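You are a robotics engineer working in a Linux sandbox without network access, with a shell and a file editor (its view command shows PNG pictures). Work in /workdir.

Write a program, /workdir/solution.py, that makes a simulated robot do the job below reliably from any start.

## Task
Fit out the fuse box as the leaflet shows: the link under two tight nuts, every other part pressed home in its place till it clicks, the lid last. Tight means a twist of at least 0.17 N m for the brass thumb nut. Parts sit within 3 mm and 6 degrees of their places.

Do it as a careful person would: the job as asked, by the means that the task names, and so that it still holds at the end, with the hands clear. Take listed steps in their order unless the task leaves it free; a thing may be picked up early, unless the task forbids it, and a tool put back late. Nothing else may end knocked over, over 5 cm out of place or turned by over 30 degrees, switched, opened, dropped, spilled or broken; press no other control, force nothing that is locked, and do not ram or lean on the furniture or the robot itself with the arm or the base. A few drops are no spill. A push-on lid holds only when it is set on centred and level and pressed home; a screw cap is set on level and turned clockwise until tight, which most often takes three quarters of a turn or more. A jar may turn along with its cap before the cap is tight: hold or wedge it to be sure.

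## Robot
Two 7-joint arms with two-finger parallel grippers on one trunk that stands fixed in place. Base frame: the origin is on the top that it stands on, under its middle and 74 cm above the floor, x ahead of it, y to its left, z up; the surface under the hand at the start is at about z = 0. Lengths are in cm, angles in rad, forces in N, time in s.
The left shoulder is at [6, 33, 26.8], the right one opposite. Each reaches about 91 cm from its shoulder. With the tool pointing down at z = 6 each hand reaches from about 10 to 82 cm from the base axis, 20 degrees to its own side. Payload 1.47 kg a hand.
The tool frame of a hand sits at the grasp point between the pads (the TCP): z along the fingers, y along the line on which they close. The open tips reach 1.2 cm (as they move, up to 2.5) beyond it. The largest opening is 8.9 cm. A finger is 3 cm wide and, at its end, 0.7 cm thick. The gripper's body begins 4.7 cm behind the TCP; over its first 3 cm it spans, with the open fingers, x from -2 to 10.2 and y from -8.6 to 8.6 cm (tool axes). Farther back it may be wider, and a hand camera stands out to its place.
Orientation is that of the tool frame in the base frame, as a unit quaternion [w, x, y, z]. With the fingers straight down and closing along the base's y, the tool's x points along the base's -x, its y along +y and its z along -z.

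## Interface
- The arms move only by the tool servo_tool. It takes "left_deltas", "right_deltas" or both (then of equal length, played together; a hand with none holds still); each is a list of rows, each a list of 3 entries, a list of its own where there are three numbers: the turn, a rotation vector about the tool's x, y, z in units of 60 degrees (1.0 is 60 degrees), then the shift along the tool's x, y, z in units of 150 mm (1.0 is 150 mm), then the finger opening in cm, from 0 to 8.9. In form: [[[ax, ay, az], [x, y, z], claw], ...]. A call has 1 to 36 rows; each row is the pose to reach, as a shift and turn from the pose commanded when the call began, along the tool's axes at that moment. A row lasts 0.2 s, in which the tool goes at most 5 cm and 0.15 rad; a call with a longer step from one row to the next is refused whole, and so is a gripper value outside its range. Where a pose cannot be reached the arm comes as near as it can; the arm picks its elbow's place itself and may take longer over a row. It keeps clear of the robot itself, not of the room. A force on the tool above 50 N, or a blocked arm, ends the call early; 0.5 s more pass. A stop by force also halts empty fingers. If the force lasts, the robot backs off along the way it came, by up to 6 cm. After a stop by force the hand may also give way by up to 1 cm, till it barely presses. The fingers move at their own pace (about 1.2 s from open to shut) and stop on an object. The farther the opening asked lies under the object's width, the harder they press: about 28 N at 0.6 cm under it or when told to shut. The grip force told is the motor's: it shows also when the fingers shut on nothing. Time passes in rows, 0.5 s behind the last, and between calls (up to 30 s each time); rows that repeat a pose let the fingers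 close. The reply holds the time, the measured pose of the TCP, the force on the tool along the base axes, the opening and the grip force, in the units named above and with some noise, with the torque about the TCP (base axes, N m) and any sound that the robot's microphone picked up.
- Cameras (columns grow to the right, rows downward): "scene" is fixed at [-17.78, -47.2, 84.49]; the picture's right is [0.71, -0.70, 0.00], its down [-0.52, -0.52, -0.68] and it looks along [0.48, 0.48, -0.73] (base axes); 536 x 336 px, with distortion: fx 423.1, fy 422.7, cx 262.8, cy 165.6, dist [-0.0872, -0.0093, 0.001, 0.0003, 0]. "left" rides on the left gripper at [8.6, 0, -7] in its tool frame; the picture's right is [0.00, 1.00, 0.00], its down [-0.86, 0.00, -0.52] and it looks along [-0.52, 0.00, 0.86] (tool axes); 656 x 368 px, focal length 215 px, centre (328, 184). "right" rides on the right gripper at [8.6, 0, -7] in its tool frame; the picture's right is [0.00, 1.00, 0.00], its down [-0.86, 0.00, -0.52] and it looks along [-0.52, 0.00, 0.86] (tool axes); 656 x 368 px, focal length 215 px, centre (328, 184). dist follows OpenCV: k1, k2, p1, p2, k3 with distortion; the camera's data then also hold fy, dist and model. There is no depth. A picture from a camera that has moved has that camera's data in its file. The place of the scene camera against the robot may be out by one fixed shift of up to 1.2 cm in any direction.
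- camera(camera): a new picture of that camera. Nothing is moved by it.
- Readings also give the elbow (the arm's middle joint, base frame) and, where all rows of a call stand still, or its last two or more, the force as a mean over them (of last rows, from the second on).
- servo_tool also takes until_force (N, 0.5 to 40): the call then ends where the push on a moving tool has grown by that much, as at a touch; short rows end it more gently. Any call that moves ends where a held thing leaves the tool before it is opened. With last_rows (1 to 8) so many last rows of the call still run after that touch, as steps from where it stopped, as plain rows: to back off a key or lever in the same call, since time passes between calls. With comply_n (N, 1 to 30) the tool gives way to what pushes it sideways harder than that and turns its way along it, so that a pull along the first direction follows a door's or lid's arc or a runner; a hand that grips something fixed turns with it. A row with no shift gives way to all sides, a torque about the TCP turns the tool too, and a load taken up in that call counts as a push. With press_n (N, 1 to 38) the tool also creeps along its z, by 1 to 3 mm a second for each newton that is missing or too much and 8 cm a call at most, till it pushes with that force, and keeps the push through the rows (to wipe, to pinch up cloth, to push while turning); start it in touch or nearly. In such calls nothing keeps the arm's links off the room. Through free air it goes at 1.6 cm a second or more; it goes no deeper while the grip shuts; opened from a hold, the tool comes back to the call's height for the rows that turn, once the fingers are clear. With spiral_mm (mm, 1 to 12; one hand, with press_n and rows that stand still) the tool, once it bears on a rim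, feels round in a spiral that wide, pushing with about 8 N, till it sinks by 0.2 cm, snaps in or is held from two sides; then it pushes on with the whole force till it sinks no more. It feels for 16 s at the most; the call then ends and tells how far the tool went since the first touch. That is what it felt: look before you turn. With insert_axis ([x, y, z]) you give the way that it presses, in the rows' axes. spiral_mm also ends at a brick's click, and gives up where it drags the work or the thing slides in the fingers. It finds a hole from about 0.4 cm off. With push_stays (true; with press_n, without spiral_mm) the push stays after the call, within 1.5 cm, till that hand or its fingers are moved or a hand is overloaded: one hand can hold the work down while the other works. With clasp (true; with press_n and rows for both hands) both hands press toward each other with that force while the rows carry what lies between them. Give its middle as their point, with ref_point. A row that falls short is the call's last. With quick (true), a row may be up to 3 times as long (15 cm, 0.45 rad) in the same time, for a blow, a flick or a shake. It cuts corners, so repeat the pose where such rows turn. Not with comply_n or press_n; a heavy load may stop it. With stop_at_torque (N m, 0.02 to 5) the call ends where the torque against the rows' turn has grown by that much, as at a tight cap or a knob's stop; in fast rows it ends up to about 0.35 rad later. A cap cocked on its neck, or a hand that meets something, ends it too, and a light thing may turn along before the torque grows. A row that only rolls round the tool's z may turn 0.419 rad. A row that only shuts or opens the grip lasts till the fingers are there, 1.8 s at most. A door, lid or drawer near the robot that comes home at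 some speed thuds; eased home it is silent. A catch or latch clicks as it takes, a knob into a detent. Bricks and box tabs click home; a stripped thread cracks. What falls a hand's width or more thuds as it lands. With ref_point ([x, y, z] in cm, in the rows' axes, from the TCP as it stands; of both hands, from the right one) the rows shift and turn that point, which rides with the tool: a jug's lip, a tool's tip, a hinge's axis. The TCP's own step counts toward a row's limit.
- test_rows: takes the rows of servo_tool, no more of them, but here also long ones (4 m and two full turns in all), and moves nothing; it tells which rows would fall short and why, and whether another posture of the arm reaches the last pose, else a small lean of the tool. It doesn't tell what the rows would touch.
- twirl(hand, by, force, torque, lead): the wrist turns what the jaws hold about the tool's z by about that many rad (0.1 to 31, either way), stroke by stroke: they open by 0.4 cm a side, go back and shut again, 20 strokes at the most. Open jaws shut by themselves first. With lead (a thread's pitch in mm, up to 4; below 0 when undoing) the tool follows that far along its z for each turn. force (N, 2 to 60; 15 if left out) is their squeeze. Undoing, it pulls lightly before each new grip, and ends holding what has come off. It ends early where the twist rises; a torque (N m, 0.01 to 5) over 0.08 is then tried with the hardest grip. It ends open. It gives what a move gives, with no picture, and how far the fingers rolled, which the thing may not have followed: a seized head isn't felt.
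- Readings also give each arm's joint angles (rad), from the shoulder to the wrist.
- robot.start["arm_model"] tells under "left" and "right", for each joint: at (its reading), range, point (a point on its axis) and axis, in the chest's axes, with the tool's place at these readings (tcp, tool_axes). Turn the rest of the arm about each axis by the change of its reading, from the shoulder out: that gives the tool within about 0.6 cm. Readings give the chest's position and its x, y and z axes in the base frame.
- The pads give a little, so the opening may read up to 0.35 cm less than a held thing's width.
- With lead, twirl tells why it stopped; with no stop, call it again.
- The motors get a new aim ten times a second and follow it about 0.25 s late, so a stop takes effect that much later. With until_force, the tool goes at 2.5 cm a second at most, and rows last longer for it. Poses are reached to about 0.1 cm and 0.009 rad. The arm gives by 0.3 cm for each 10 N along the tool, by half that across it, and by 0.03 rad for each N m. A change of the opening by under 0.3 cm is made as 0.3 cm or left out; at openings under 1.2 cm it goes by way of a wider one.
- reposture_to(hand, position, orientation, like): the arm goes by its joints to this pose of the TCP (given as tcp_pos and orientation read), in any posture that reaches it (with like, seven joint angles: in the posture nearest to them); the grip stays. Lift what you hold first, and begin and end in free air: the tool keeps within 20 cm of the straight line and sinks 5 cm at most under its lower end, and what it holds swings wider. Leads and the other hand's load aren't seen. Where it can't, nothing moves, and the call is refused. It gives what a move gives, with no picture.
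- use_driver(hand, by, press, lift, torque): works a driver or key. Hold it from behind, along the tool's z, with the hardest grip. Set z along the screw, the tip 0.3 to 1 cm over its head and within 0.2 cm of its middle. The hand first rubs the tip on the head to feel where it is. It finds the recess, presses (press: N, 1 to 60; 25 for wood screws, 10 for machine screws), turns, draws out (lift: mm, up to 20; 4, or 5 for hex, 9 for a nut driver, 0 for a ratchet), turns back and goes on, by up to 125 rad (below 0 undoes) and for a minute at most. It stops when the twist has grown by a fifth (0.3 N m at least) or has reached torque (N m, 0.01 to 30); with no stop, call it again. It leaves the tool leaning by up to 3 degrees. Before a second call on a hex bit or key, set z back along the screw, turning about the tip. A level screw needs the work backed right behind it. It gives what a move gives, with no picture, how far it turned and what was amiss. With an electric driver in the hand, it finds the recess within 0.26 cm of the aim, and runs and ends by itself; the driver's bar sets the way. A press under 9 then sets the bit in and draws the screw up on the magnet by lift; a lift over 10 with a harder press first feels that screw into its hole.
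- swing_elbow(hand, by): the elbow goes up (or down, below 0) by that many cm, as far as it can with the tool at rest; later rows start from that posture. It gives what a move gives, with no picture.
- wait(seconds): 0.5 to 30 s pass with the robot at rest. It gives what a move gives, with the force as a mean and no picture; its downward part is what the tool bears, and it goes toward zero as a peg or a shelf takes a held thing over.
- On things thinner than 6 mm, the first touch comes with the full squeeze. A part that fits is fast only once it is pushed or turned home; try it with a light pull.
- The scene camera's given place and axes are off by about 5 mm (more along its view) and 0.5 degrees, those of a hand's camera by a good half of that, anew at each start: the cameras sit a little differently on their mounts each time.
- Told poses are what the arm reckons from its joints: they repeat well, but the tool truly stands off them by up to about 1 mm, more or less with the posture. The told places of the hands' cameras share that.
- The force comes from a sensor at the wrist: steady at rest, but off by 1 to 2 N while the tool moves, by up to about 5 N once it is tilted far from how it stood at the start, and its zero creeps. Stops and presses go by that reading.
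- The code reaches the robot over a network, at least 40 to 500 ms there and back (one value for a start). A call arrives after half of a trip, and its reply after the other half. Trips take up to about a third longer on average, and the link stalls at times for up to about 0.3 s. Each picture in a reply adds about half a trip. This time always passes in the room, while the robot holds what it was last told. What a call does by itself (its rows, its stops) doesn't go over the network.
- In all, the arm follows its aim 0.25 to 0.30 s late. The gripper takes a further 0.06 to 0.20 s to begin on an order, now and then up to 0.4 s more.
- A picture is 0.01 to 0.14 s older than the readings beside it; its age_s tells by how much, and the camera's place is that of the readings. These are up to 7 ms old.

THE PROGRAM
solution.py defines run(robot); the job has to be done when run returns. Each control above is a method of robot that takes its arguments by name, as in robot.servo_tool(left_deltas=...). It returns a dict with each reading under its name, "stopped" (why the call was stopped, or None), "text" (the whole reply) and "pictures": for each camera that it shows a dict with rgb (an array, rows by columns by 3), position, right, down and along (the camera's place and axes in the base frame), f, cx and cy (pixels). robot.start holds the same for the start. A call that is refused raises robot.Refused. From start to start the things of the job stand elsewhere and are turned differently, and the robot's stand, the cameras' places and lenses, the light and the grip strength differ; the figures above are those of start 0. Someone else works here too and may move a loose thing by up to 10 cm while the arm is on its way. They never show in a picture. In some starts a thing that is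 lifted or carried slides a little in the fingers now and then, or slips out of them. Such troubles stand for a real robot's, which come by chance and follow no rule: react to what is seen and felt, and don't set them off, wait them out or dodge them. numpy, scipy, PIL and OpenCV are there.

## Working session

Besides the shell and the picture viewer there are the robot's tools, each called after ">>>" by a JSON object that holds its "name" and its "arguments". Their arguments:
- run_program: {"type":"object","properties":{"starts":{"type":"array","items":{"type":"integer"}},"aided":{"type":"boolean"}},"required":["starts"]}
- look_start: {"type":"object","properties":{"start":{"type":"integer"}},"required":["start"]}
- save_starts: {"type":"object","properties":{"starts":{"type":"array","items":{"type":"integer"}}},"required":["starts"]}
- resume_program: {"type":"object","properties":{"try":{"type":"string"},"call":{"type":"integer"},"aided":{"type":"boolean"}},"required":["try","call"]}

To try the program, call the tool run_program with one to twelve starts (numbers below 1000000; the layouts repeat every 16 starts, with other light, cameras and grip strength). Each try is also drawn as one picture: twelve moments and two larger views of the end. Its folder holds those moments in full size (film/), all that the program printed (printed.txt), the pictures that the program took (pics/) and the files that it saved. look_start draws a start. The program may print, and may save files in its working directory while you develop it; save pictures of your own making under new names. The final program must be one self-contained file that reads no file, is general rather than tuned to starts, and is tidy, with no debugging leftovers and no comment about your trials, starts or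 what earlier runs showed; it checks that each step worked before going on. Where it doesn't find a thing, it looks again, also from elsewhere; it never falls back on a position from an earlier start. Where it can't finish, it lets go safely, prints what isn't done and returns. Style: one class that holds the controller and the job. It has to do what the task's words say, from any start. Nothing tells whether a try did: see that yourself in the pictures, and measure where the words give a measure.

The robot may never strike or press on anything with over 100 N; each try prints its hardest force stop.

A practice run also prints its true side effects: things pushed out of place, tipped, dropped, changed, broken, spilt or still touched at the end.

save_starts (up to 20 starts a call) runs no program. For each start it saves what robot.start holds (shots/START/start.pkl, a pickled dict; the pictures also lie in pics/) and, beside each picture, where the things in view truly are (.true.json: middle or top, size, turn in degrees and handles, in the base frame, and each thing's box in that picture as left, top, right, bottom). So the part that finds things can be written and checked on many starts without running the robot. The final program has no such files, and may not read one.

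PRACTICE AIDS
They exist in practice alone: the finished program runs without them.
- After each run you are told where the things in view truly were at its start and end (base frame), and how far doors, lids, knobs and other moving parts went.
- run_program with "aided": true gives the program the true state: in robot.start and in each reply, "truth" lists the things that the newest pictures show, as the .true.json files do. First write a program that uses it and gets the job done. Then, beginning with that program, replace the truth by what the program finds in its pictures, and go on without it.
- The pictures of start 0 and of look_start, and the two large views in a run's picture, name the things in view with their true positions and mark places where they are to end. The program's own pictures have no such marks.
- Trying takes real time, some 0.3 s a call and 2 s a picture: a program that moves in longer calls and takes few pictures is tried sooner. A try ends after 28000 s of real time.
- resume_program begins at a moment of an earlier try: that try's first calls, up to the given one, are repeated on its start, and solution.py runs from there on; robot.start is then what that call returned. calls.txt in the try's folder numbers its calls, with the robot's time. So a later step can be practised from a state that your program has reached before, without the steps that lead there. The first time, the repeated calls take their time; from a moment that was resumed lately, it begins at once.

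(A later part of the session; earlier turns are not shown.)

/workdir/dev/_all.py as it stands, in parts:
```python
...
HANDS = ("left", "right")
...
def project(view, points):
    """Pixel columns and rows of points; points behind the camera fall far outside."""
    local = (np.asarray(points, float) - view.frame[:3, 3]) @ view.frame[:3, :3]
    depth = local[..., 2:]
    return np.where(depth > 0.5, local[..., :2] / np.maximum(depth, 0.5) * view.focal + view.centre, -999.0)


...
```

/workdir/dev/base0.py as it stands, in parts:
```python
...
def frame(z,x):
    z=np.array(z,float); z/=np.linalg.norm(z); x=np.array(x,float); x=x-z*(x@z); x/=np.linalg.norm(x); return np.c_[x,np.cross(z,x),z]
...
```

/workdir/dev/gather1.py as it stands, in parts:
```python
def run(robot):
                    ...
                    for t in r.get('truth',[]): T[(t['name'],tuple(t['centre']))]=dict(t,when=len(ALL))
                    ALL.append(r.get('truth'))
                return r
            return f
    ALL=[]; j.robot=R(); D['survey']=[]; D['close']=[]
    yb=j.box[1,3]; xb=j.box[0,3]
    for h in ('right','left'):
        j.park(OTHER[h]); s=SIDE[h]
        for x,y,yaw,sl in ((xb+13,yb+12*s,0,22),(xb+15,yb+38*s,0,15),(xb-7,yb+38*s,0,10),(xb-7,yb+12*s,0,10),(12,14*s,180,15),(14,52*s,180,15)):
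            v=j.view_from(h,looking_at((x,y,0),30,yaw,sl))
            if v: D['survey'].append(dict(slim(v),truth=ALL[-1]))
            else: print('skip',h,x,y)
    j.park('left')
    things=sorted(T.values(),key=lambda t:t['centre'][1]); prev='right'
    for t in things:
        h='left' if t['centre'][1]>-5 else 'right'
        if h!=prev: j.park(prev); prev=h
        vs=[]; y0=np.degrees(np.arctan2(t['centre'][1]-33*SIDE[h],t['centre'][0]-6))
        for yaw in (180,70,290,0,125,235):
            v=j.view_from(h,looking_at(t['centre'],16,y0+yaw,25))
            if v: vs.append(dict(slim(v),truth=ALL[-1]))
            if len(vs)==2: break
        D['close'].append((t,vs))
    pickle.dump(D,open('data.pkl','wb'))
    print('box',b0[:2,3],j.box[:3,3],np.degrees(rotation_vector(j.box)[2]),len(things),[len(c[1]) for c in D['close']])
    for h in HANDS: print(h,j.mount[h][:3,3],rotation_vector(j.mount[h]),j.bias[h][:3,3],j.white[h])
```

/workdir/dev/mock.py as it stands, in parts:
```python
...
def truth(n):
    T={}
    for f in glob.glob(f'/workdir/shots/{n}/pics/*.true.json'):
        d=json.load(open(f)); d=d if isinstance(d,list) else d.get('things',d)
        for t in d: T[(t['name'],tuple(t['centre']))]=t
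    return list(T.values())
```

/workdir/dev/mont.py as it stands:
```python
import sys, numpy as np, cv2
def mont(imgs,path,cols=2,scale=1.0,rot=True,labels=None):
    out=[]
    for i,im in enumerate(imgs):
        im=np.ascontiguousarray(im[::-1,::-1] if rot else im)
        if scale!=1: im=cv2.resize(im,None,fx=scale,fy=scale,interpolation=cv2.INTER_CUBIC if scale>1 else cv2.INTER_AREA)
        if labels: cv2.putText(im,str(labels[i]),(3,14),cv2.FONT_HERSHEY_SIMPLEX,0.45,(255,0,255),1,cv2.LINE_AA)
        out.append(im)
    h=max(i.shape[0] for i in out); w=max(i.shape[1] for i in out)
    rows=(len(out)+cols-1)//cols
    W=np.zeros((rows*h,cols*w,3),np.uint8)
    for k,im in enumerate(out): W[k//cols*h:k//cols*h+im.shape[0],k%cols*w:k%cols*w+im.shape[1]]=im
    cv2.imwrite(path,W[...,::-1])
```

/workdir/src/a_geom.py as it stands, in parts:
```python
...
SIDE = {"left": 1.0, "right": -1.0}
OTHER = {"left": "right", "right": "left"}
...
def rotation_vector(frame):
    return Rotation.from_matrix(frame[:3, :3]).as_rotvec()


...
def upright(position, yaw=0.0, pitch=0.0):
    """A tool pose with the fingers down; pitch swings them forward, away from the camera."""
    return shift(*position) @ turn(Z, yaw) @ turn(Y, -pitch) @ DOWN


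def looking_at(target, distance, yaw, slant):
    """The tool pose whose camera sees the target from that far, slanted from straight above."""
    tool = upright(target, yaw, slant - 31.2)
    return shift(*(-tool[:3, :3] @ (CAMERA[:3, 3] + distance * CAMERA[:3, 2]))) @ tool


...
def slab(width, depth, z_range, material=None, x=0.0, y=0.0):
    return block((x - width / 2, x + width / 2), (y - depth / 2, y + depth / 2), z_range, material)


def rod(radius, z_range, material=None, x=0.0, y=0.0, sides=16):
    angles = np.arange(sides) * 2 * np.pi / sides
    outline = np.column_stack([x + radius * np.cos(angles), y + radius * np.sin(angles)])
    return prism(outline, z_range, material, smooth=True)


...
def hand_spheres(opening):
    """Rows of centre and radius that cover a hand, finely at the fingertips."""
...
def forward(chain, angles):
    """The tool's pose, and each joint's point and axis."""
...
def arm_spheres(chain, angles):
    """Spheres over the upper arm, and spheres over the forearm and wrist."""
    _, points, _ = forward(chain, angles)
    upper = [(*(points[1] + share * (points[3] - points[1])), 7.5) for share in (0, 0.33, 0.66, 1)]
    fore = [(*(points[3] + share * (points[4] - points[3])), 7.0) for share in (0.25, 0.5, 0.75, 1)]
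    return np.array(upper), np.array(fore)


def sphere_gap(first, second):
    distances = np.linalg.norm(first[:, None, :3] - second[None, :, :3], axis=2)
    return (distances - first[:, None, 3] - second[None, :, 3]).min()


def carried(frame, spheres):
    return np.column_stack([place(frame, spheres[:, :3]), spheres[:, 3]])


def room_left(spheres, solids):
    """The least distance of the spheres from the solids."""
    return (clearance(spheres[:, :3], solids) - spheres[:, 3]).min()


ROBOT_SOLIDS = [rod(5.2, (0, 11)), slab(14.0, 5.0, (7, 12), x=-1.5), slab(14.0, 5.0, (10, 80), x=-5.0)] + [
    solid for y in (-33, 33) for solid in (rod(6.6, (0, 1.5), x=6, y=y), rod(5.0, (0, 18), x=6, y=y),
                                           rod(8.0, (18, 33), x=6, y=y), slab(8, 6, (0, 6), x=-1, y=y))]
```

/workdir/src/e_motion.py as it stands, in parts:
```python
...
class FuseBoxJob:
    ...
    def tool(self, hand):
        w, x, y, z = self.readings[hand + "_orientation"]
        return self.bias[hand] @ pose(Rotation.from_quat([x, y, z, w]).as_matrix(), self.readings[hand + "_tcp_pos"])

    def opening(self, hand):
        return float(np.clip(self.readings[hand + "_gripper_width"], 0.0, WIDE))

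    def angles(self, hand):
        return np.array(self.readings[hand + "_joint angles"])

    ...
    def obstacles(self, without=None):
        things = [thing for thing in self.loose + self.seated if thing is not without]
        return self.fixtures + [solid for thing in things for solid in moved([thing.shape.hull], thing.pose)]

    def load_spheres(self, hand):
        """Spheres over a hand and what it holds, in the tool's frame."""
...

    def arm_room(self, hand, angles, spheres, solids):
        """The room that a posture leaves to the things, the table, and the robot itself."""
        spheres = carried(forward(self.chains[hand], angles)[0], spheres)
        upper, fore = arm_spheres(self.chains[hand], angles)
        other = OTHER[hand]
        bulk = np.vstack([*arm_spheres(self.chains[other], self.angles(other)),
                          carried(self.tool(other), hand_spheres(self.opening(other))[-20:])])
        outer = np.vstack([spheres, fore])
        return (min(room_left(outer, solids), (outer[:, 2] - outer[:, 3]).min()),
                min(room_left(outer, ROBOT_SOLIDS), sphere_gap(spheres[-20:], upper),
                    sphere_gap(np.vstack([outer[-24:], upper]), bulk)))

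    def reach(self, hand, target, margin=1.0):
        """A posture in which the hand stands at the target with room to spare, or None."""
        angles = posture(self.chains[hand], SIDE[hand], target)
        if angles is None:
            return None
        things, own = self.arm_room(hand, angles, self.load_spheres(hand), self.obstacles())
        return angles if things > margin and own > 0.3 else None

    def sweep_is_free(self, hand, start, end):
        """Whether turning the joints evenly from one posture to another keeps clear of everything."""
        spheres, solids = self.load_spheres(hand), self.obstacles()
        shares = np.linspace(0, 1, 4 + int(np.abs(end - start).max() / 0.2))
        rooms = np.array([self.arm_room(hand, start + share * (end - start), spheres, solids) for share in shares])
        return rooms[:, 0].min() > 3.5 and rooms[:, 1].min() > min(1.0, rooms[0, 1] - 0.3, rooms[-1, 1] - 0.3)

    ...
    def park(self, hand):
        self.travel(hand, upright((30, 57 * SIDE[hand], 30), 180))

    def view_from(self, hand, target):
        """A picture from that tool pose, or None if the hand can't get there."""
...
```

View /workdir/v/a.png

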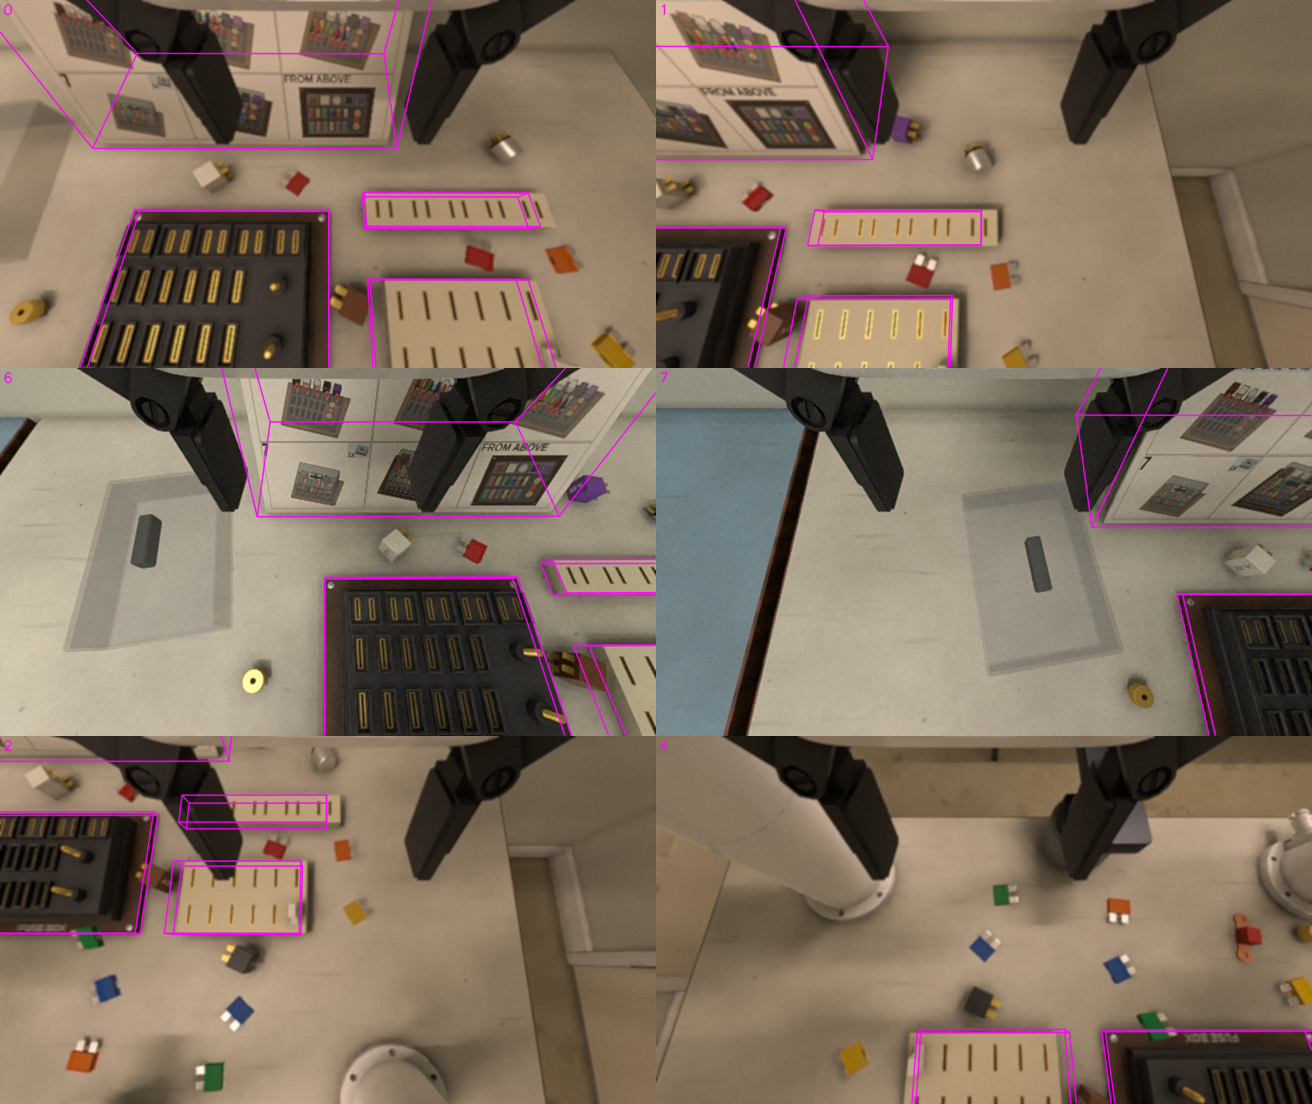

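```bash
cd /workdir && cat > /tmp/t.py <<'E'
from lib import *
ims=[cv2.resize(cv2.imread(glob.glob(f'shots/{s}/pics/*_scene.png')[0])[...,::-1],(400,250),interpolation=cv2.INTER_AREA) for s in range(16)]
mont(ims,'v/a.png',4,rot=False,labels=range(16))
ims=[cv2.resize(cv2.imread(glob.glob(f'shots/{s}/pics/*_{h}.png')[0])[...,::-1],(400,224),interpolation=cv2.INTER_AREA) for s in range(16) for h in HANDS]
mont(ims,'v/b.png',4,labels=[s for s in range(16) for h in HANDS])
E
./py /tmp/t.py
```

```text
(no output)
```

View /workdir/v/a.png

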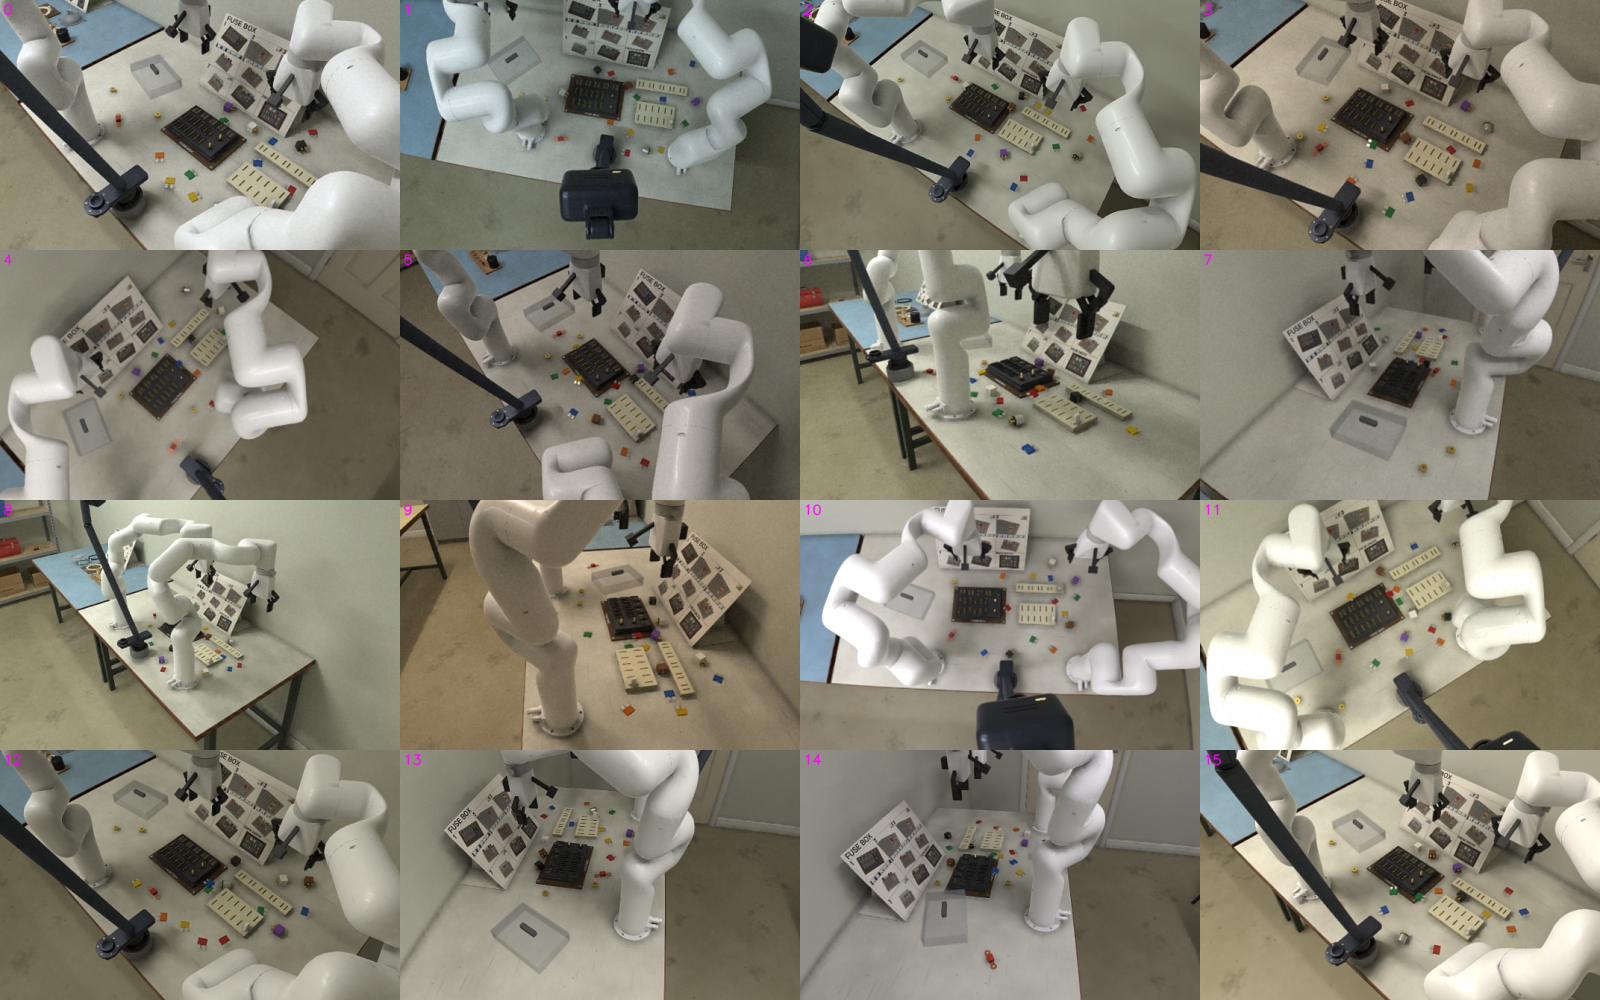

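View /workdir/v/b.png

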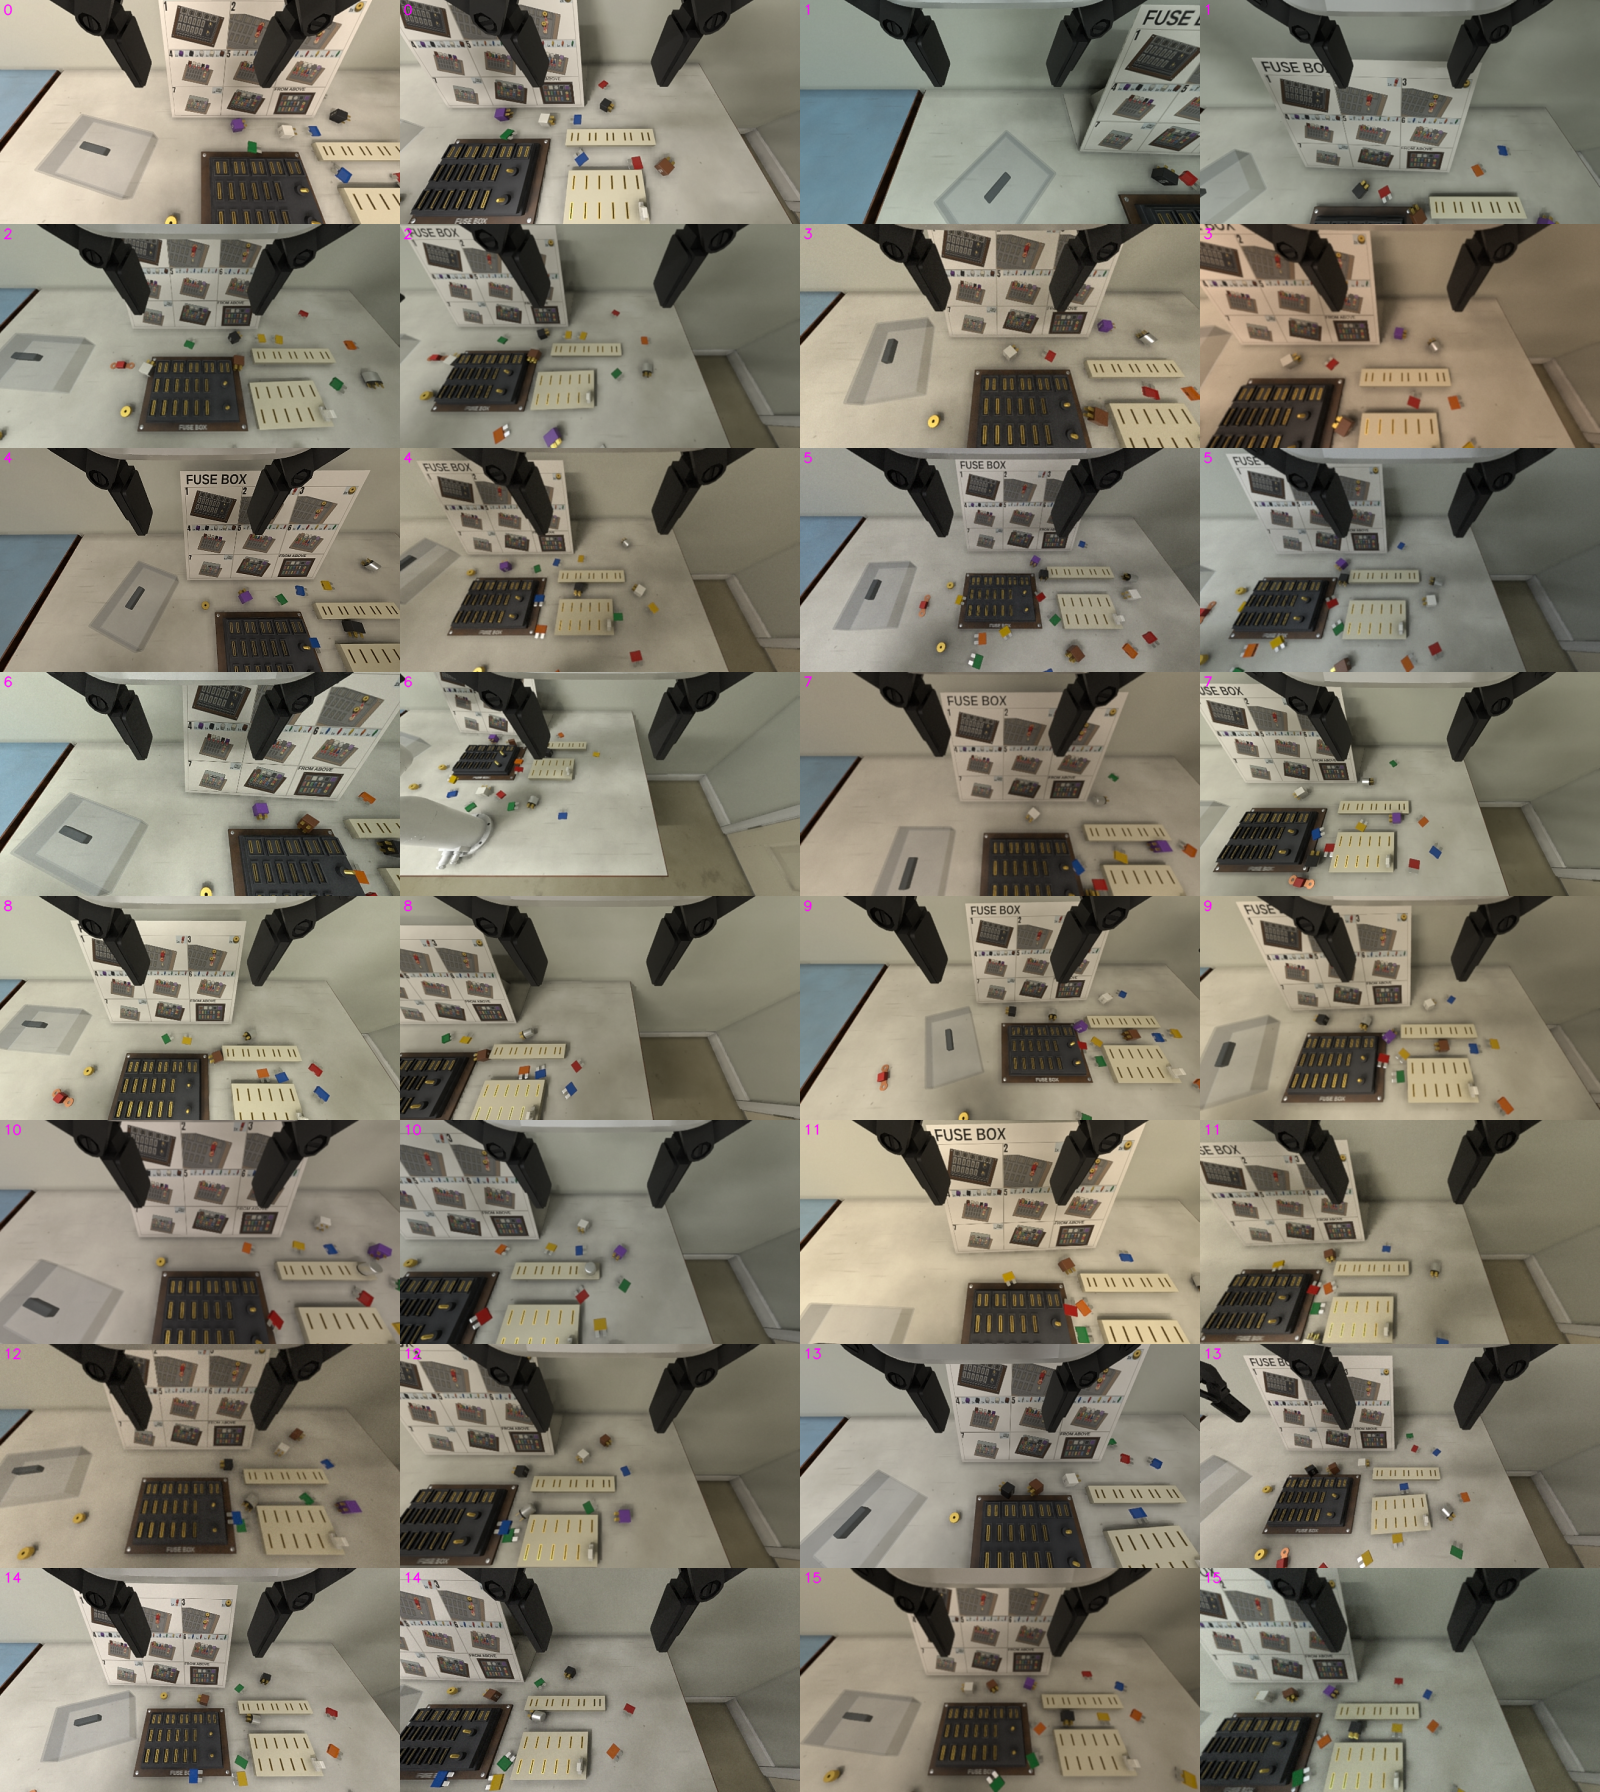

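```bash
cd /workdir && cat > /tmp/t.py <<'E'
from mock import *
BOX={0:(35,3),1:(35,3),2:(35,13),3:(35,13),4:(35,-17),5:(35,3),6:(35,-27),7:(35,23),8:(30,3),9:(35,8),10:(35,13),11:(35,-2),12:(35,13),13:(35,8),14:(35,13),15:(35,13)}
Zs={'fuse':.5,'relay':1.4,'flasher':1.4,'nut':.8,'link':.8}
for s in range(16):
    T=truth(s); o=[]
    for t in T:
        x,y,z=t['centre']; k=t['name'].split()[-1]
        if abs(z-Zs.get(k,0))>.12: o.append(f"{t['name'].replace(' fuse','F').replace(' relay','R')}({x-BOX[s][0]:.1f},{y-BOX[s][1]:.1f},{z}) y{t['yaw']:.0f} t{t['tilt']}")
    print(s,' | '.join(o))
E
./py /tmp/t.py
```

```text
0 greenF(9.9,-1.4,1.0) y0 t95
1 brownR(-2.5,-8.5,2.0) y-90 t99 | whiteR(-11.0,18.8,1.6) y70 t95
2 brownR(6.3,-12.1,2.2) y103 t90 | whiteR(5.1,12.3,2.2) y88 t90
3 greenF(-9.7,-6.3,1.0) y180 t87
4 blueF(0.6,-12.0,1.3) y-174 t90
5 yellowF(-1.0,12.6,1.2) y90 t113 | yellowF(-10.2,-1.7,0.8) y180 t72
6 brownR(9.7,-5.9,2.0) y0 t100 | redF(-4.9,-13.5,0.9) y-90 t88 | yellowF(-9.2,10.6,1.3) y-180 t99 | orangeF(0.1,-12.4,1.3) y-90 t90
7 blackR(-6.0,-13.7,1.8) y-92 t90 | blueF(0.7,-12.7,1.3) y-76 t90
8 fuse puller(-6.6,-34.0,2.7) y-90 t0
9 purpleR(7.4,-13.8,1.8) y-90 t78 | redF(0.4,-12.1,1.3) y-100 t90
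10 round flasher(8.9,-37.7,2.7) y-90 t0 | redF(-1.8,-13.0,1.1) y-90 t103
11 yellowF(9.9,1.6,1.0) y0 t105
12 
13 brownR(10.4,-2.8,1.8) y34 t90 | blackR(10.1,4.7,1.8) y0 t78
14 blueF(-8.9,-3.5,1.3) y-177 t90
15 greenF(-10.1,-3.4,1.0) y180 t101 | greenF(-5.9,-12.8,1.3) y-80 t90
```

```bash
cd /workdir && ./py - <<'E'
s=open('src/a_geom.py').read()
a=s.index('ROBOT_SOLIDS =')
s=s[:a]+'''ROBOT_SOLIDS = [rod(5.2, (0, 11)), slab(14.0, 5.0, (7, 12), x=-1.5), slab(14.0, 5.0, (10, 80), x=-5.0)] + [
    solid for y in (-33, 33)
    for solid in (rod(6.6, (0, 1.5), x=6, y=y), rod(5.0, (0, 18), x=6, y=y), slab(8, 6, (0, 6), x=-1, y=y))]


'''
open('src/a_geom.py','w').write(s)
s=open('src/e_motion.py').read()
a=s.index('    def arm_room'); b=s.index('    def reach(')
s=s[:a]+'''    def bulk(self, hand):
        """Spheres over a whole arm as it stands."""
        spheres = hand_spheres(self.opening(hand))
        return np.vstack([*arm_spheres(self.chains[hand], self.angles(hand)),
                          carried(self.tool(hand), spheres[spheres[:, 3] > 0])])

    def arm_room(self, hand, angles, spheres, solids, bulk):
        """The room that a posture leaves to the things and the table, and to the robot itself."""
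        upper, fore = arm_spheres(self.chains[hand], angles)
        outer = np.vstack([carried(forward(self.chains[hand], angles)[0], spheres), fore])
        return (min(room_left(outer, solids), (outer[:, 2] - outer[:, 3]).min()),
                min(room_left(outer, ROBOT_SOLIDS), sphere_gap(np.vstack([outer[outer[:, 3] > 0], upper]), bulk) - 2))

'''+s[b:]
s=s.replace("self.load_spheres(hand), self.obstacles())\n        return angles if","self.load_spheres(hand), self.obstacles(), self.bulk(OTHER[hand]))\n        return angles if")
s=s.replace("spheres, solids = self.load_spheres(hand), self.obstacles()\n","spheres, solids, bulk = self.load_spheres(hand), self.obstacles(), self.bulk(OTHER[hand])\n")
s=s.replace("start + share * (end - start), spheres, solids) for share in shares])","start + share * (end - start), spheres, solids, bulk)\n                          for share in shares])")
s=s.replace("upright((30, 57 * SIDE[hand], 30), 180)","upright((24, 60 * SIDE[hand], 28), 180 + 40 * SIDE[hand])")
open('src/e_motion.py','w').write(s)
s=open('dev/gather1.py').read()
a=s.index("    things=sorted"); b=s.index("    pickle.dump")
s=s[:a]+'''    things=sorted(T.values(),key=lambda t:t['centre'][1]); j.park('right'); done=set()
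    for h in ('right','left'):
      for i,t in enumerate(things):
        x,y,z=t['centre']; own='left' if y>0 else 'right'
        if np.hypot(x-6,abs(y)-33)<19: own=OTHER[own]
        if own!=h: continue
        vs=[]; y0=np.degrees(np.arctan2(y-33*SIDE[h],x-6)); used=[]
        for d,sl in ((16,31),(19,45),(24,31)):
          for yaw in (180,90,270,0,135,225,45,315):
            if len(vs)==3 or any(abs((yaw-u+180)%360-180)<60 for u in used): continue
            v=j.view_from(h,looking_at(t['centre'],d,y0+yaw,sl))
            if v: vs.append(dict(slim(v),truth=ALL[-1])); used.append(yaw)
        D['close'].append((t,vs))
      j.park(h)
'''+s[b:]
s=s.replace("    for h in HANDS: print(h,j.mount[h][:3,3],rotation_vector(j.mount[h]),j.bias[h][:3,3],j.white[h])\n","")
s=s.replace("(14,52*s,180,15)):","(14,52*s,180,15),(xb+22,yb+23*s,-70*s,40)):")
open('dev/gather1.py','w').write(s)
E
./mk dev/gather1.py
```

```text
777 solution.py
```

>>> {"name": "run_program", "arguments": {"starts": [3,6,7,10], "aided": true}}

```text
start 3: the program ran to its end; ended at 314 s after 185 calls; force stops 0; side effects: none; picture: runs/012_start3/film.png
truly, at the start (base frame, cm): copper link middle [14.6, 21.2, 0.8], turned -102.0 degrees; brass thumb nut middle [32.6, 33.0, 0.8], turned 77.0 degrees; brass thumb nut middle [14.2, 29.7, 0.8], turned -92.0 degrees; brown relay middle [33.6, -1.7, 1.4], turned 65.0 degrees; white relay middle [48.6, 15.7, 1.4], turned -51.0 degrees; round flasher middle [53.3, -24.3, 1.4], turned -72.0 degrees; black relay middle [22.8, -13.9, 1.4], turned 65.0 degrees; purple relay middle [57.3, -14.4, 1.4], turned -102.0 degrees; red fuse middle [38.8, -17.7, 0.5], turned -20.0 degrees; yellow fuse middle [29.2, -29.5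, 0.5], turned -60.0 degrees; green fuse middle [8.5, -10.8, 0.5], turned 94.0 degrees; blue fuse middle [18.6, 3.8, 0.5], turned 114.0 degrees; orange fuse middle [38.2, -27.9, 0.5], turned -82.0 degrees; green fuse middle [25.3, 6.7, 1.0], turned 180.0 degrees; orange fuse middle [10.9, 4.8, 0.5], turned -7.0 degrees; yellow fuse middle [21.6, 25.5, 0.5], turned -76.0 degrees
truly, at the end (base frame, cm): copper link middle [14.6, 21.2, 0.8], turned -102.0 degrees; brass thumb nut middle [32.6, 33.0, 0.8], turned 77.0 degrees; brass thumb nut middle [14.2, 29.7, 0.8], turned -92.0 degrees; brown relay middle [33.6, -1.7, 1.4], turned 65.0 degrees; white relay middle [48.6, 15.7, 1.4], turned -51.0 degrees; round flasher middle [53.3, -24.3, 1.4], turned -72.0 degrees; black relay middle [22.8, -13.9, 1.4], turned 65.0 degrees; purple relay middle [57.3, -14.4, 1.4], turned -102.0 degrees; red fuse middle [38.8, -17.7, 0.5], turned -20.0 degrees; yellow fuse middle [29.2, -29.5, 0.5], turned -60.0 degrees; green fuse middle [8.5, -10.8, 0.5], turned 94.0 degrees; blue fuse middle [18.6, 3.8, 0.5], turned 114.0 degrees; orange fuse middle [38.2, -27.9, 0.5], turned -82.0 degrees; green fuse middle [25.3, 6.7, 1.0], turned 180.0 degrees; orange fuse middle [10.9, 4.8, 0.5], turned -7.0 degrees; yellow fuse middle [21.6, 25.5, 0.5], turned -76.0 degrees
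box [34.8 13.4] [34.986 13.038  0.007] -0.06992933667033828 16 [3, 3, 3, 3, 2, 3, 3, 3, 2, 3, 0, 3, 3, 3, 3, 3]

start 6: the program ran to its end; ended at 328 s after 193 calls; force stops 0; side effects: none; picture: runs/012_start6/film.png
truly, at the start (base frame, cm): copper link middle [10.1, -3.7, 0.8], turned 25.0 degrees; brass thumb nut middle [31.6, -8.9, 0.8], turned 60.0 degrees; brass thumb nut middle [22.5, -3.8, 0.8], turned 157.0 degrees; brown relay middle [44.7, -32.9, 2.0], turned 0.0 degrees; white relay middle [20.6, -31.3, 1.4], turned 2.0 degrees; round flasher middle [16.1, -49.9, 1.4], turned -95.0 degrees; black relay middle [39.6, -50.1, 1.4], turned 77.0 degrees; purple relay middle [47.9, -23.1, 1.4], turned -180.0 degrees; red fuse middle [30.1, -40.5, 0.9], turned -90.0 degrees; yellow fuse middle [25.8, -16.4, 1.3], turned -180.0 degrees; green fuse middle [15.1, -43.1, 0.5], turned -80.0 degrees; blue fuse middle [20.2, -19.2, 0.5], turned 17.0 degrees; orange fuse middle [35.1, -39.4, 1.3], turned -90.0 degrees; green fuse middle [15.0, -28.2, 0.5], turned 51.0 degrees; orange fuse middle [52.0, -53.4, 0.5], turned 124.0 degrees; yellow fuse middle [40.0, -71.6, 0.5], turned -10.0 degrees
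truly, at the end (base frame, cm): copper link middle [10.1, -3.7, 0.8], turned 25.0 degrees; brass thumb nut middle [31.6, -8.9, 0.8], turned 60.0 degrees; brass thumb nut middle [22.5, -3.8, 0.8], turned 157.0 degrees; brown relay middle [44.7, -32.9, 2.0], turned 0.0 degrees; white relay middle [20.6, -31.3, 1.4], turned 2.0 degrees; round flasher middle [16.1, -49.9, 1.4], turned -95.0 degrees; black relay middle [39.6, -50.1, 1.4], turned 77.0 degrees; purple relay middle [47.9, -23.1, 1.4], turned -180.0 degrees; red fuse middle [30.1, -40.5, 0.9], turned -90.0 degrees; yellow fuse middle [25.8, -16.4, 1.3], turned -180.0 degrees; green fuse middle [15.1, -43.1, 0.5], turned -80.0 degrees; blue fuse middle [20.2, -19.2, 0.5], turned 17.0 degrees; orange fuse middle [35.1, -39.4, 1.3], turned -90.0 degrees; green fuse middle [15.0, -28.2, 0.5], turned 51.0 degrees; orange fuse middle [52.0, -53.4, 0.5], turned 124.0 degrees; yellow fuse middle [40.0, -71.6, 0.5], turned -10.0 degrees
box [ 34.8 -26.8] [ 35.049 -27.02    0.044] -0.050155536576134356 16 [3, 3, 3, 3, 3, 3, 3, 3, 3, 3, 3, 3, 3, 0, 1, 0]

start 7: the program ran to its end; ended at 332 s after 201 calls; force stops 0; side effects: none; picture: runs/012_start7/film.png
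truly, at the start (base frame, cm): copper link middle [23.8, 11.5, 0.8], turned 169.0 degrees; brass thumb nut middle [14.1, 56.4, 0.8], turned -7.0 degrees; brass thumb nut middle [8.2, 47.3, 0.8], turned -143.0 degrees; white relay middle [48.8, 20.8, 1.4], turned 133.0 degrees; round flasher middle [54.0, -2.3, 1.4], turned 8.0 degrees; black relay middle [29.0, 9.3, 1.8], turned -92.0 degrees; purple relay middle [40.2, -12.5, 1.4], turned 93.0 degrees; red fuse middle [27.2, -18.0, 0.5], turned 169.0 degrees; green fuse middle [63.9, -11.8, 0.5], turned -52.0 degrees; blue fuse middle [35.7, 10.3, 1.3], turned -76.0 degrees; orange fuse middle [39.8, -21.3, 0.5], turned 40.0 degrees; green fuse middle [17.8, 1.8, 0.5], turned -81.0 degrees; orange fuse middle [14.3, 15.9, 0.5], turned -179.0 degrees; yellow fuse middle [38.3, -2.1, 0.5], turned -23.0 degrees; red fuse middle [31.2, 6.1, 0.5], turned 179.0 degrees; blue fuse middle [31.1, -24.6, 0.5], turned -39.0 degrees
truly, at the end (base frame, cm): copper link middle [23.8, 11.5, 0.8], turned 169.0 degrees; brass thumb nut middle [14.1, 56.4, 0.8], turned -7.0 degrees; brass thumb nut middle [8.2, 47.3, 0.8], turned -143.0 degrees; white relay middle [48.8, 20.8, 1.4], turned 133.0 degrees; round flasher middle [54.0, -2.3, 1.4], turned 8.0 degrees; black relay middle [29.0, 9.3, 1.8], turned -92.0 degrees; purple relay middle [40.2, -12.5, 1.4], turned 93.0 degrees; red fuse middle [27.2, -18.0, 0.5], turned 169.0 degrees; blue fuse middle [35.7, 10.3, 1.3], turned -76.0 degrees; orange fuse middle [39.8, -21.3, 0.5], turned 40.0 degrees; green fuse middle [17.8, 1.8, 0.5], turned -81.0 degrees; orange fuse middle [14.3, 15.9, 0.5], turned -179.0 degrees; yellow fuse middle [38.3, -2.1, 0.5], turned -23.0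 degrees; red fuse middle [31.2, 6.1, 0.5], turned 179.0 degrees; blue fuse middle [31.1, -24.6, 0.5], turned -39.0 degrees; fuse puller middle [28.4, -11.0, 2.7], turned -90.0 degrees
box [35. 23.] [35.    22.988  0.016] 0.012445446829245118 18 [3, 3, 3, 3, 3, 3, 3, 1, 0, 3, 2, 3, 3, 3, 3, 3, 3, 3]

start 10: the program ran to its end; ended at 380 s after 189 calls; force stops 0; side effects: none; picture: runs/012_start10/film.png
truly, at the start (base frame, cm): copper link middle [19.5, 24.8, 0.8], turned 60.0 degrees; brass thumb nut middle [46.2, 26.1, 0.8], turned 113.0 degrees; brown relay middle [26.1, -28.7, 1.4], turned 84.0 degrees; white relay middle [58.0, -21.6, 1.4], turned 156.0 degrees; round flasher middle [43.9, -24.7, 2.7], turned -90.0 degrees; black relay middle [12.0, -1.9, 1.4], turned -44.0 degrees; purple relay middle [48.8, -32.6, 1.4], turned 138.0 degrees; red fuse middle [33.2, 0.0, 1.1], turned -90.0 degrees; yellow fuse middle [50.7, -12.2, 0.5], turned 160.0 degrees; green fuse middle [40.6, -33.1, 0.5], turned 53.0 degrees; blue fuse middle [50.2, -21.5, 0.5], turned -84.0 degrees; orange fuse middle [14.7, -20.9, 0.5], turned 51.0 degrees; green fuse middle [18.7, -12.5, 0.5], turned -114.0 degrees; orange fuse middle [50.3, 2.0, 0.5], turned -112.0 degrees; yellow fuse middle [31.4, -27.2, 0.5], turned -174.0 degrees; red fuse middle [38.2, -22.4, 0.5], turned 40.0 degrees
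truly, at the end (base frame, cm): copper link middle [19.5, 24.8, 0.8], turned 60.0 degrees; brass thumb nut middle [15.3, 49.1, 0.8], turned 163.0 degrees; brass thumb nut middle [46.2, 26.1, 0.8], turned 113.0 degrees; brown relay middle [26.1, -28.7, 1.4], turned 84.0 degrees; white relay middle [58.0, -21.6, 1.4], turned 156.0 degrees; round flasher middle [43.9, -24.7, 2.7], turned -90.0 degrees; black relay middle [12.0, -1.9, 1.4], turned -44.0 degrees; purple relay middle [48.8, -32.6, 1.4], turned 138.0 degrees; red fuse middle [33.2, 0.0, 1.1], turned -90.0 degrees; yellow fuse middle [50.7, -12.2, 0.5], turned 160.0 degrees; green fuse middle [40.6, -33.1, 0.5], turned 53.0 degrees; blue fuse middle [50.2, -21.5, 0.5], turned -84.0 degrees; orange fuse middle [14.7, -20.9, 0.5], turned 51.0 degrees; green fuse middle [18.7, -12.5, 0.5], turned -114.0 degrees; orange fuse middle [50.3, 2.0, 0.5], turned -112.0 degrees; yellow fuse middle [31.4, -27.2, 0.5], turned -174.0 degrees
box [34.8 12.8] [34.969 13.057  0.012] 0.1848160427282683 16 [3, 3, 3, 3, 3, 3, 3, 3, 3, 3, 3, 2, 0, 2, 3, 3]
```

```bash
cd /workdir && cat >> dev/lib.py <<'E'
def crop(v,p,r=3.2,size=120,im=None):
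    c=project(v,p); d=np.linalg.norm(np.array(p)-v.frame[:3,3]); R=r/d*v.focal
    g=np.linspace(-R,R,size); px=np.stack(np.meshgrid(c[0]+g,c[1]+g),-1).astype(np.float32)
    return cv2.remap(v.rgb if im is None else im,px,None,cv2.INTER_CUBIC)
E
cat > /tmp/t.py <<'E'
from lib import *
ims=[];lab=[]
for s in (3,6,7,10):
    D=pickle.load(open(f'runs/012_start{s}/data.pkl','rb'))
    for t,vs in D['close']:
        if not vs: continue
        k=t['name']
        if 'fuse' in k and 'puller' not in k and t['centre'][2]<.6 and len(ims)%4: continue
        for d in (vs+vs+vs)[:3]:
            ims.append(crop(SimpleNamespace(**d),t['centre'])); lab.append(f"{s} {k[:9]}")
mont(ims,'v/a.png',12,labels=lab); print(len(ims))
E
./py /tmp/t.py
```

```text
117
```

View /workdir/v/a.png

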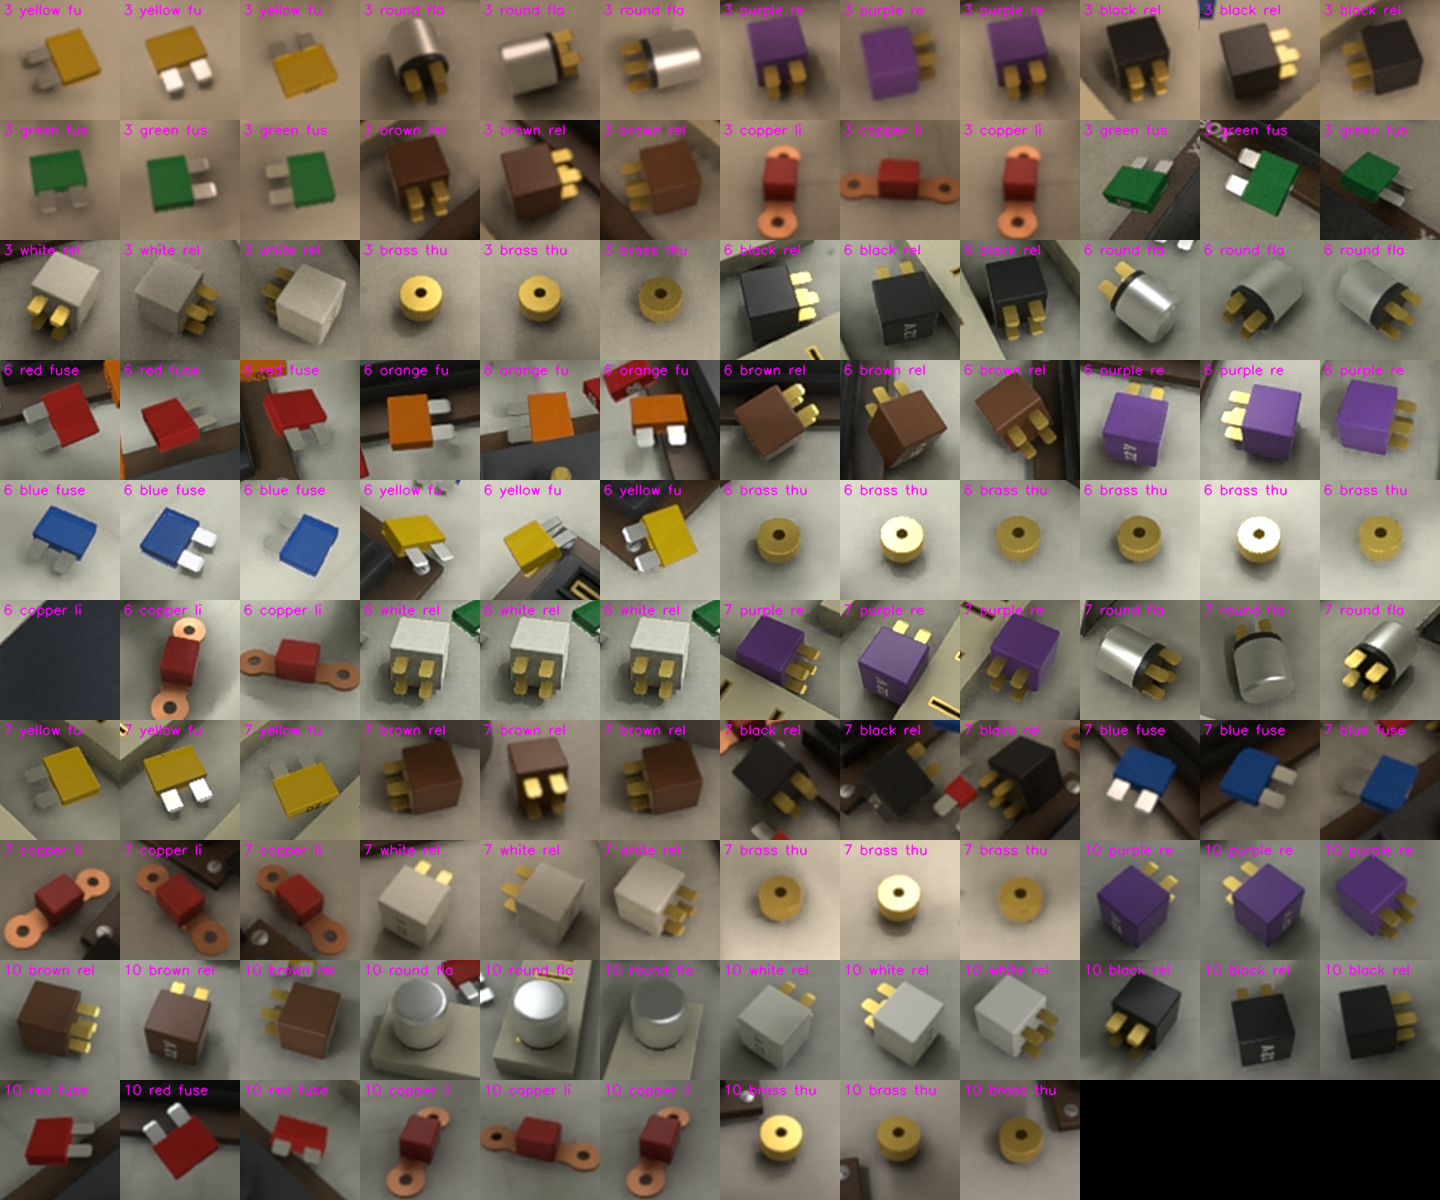

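```bash
cd /workdir
./py - <<'E'
from mock import *
for s in (8,10):
    for t in truth(s):
        if t['tilt']==0 and ('puller' in t['name'] or 'flasher' in t['name']): print(t)
print([t for t in truth(3) if t['name'] in('white relay','blue fuse','copper link')])
D=pickle.load(open('runs/012_start7/data.pkl','rb'))
ims=[]
for t,vs in D['close']:
    if 'puller' in t['name'] or 'link' in t['name'] or t['name']=='green fuse':
        ims+=[crop(SimpleNamespace(**d),t['centre'],3.2,300) for d in vs]
mont(ims,'v/a.png',4)
E
```

```text
{'name': 'fuse puller', 'centre': [23.4, -31.0, 2.7], 'size': [0.9, 2.9, 4.1], 'yaw': -90.0, 'tilt': 0, 'foot_top_z': [0.6, 4.7], 'box': [150, 0, 171, 13]}
{'name': 'round flasher', 'centre': [43.9, -24.7, 2.7], 'size': [2.8, 2.8, 4.0], 'yaw': -90.0, 'tilt': 0, 'foot_top_z': [0.7, 4.7], 'box': [28, 112, 72, 136]}
[{'name': 'copper link', 'centre': [14.6, 21.2, 0.8], 'size': [1.9, 6.9, 1.6], 'yaw': -102.0, 'tilt': 0, 'foot_top_z': [0.0, 1.6]}, {'name': 'white relay', 'centre': [48.6, 15.7, 1.4], 'size': [2.8, 2.8, 3.7], 'yaw': -51.0, 'tilt': 90, 'foot_top_z': [0.0, 2.8], 'box': [297, 142, 323, 170]}, {'name': 'blue fuse', 'centre': [18.6, 3.8, 0.5], 'size': [0.9, 2.9, 3.4], 'yaw': 114.0, 'tilt': 90, 'foot_top_z': [0.0, 0.9]}]
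```

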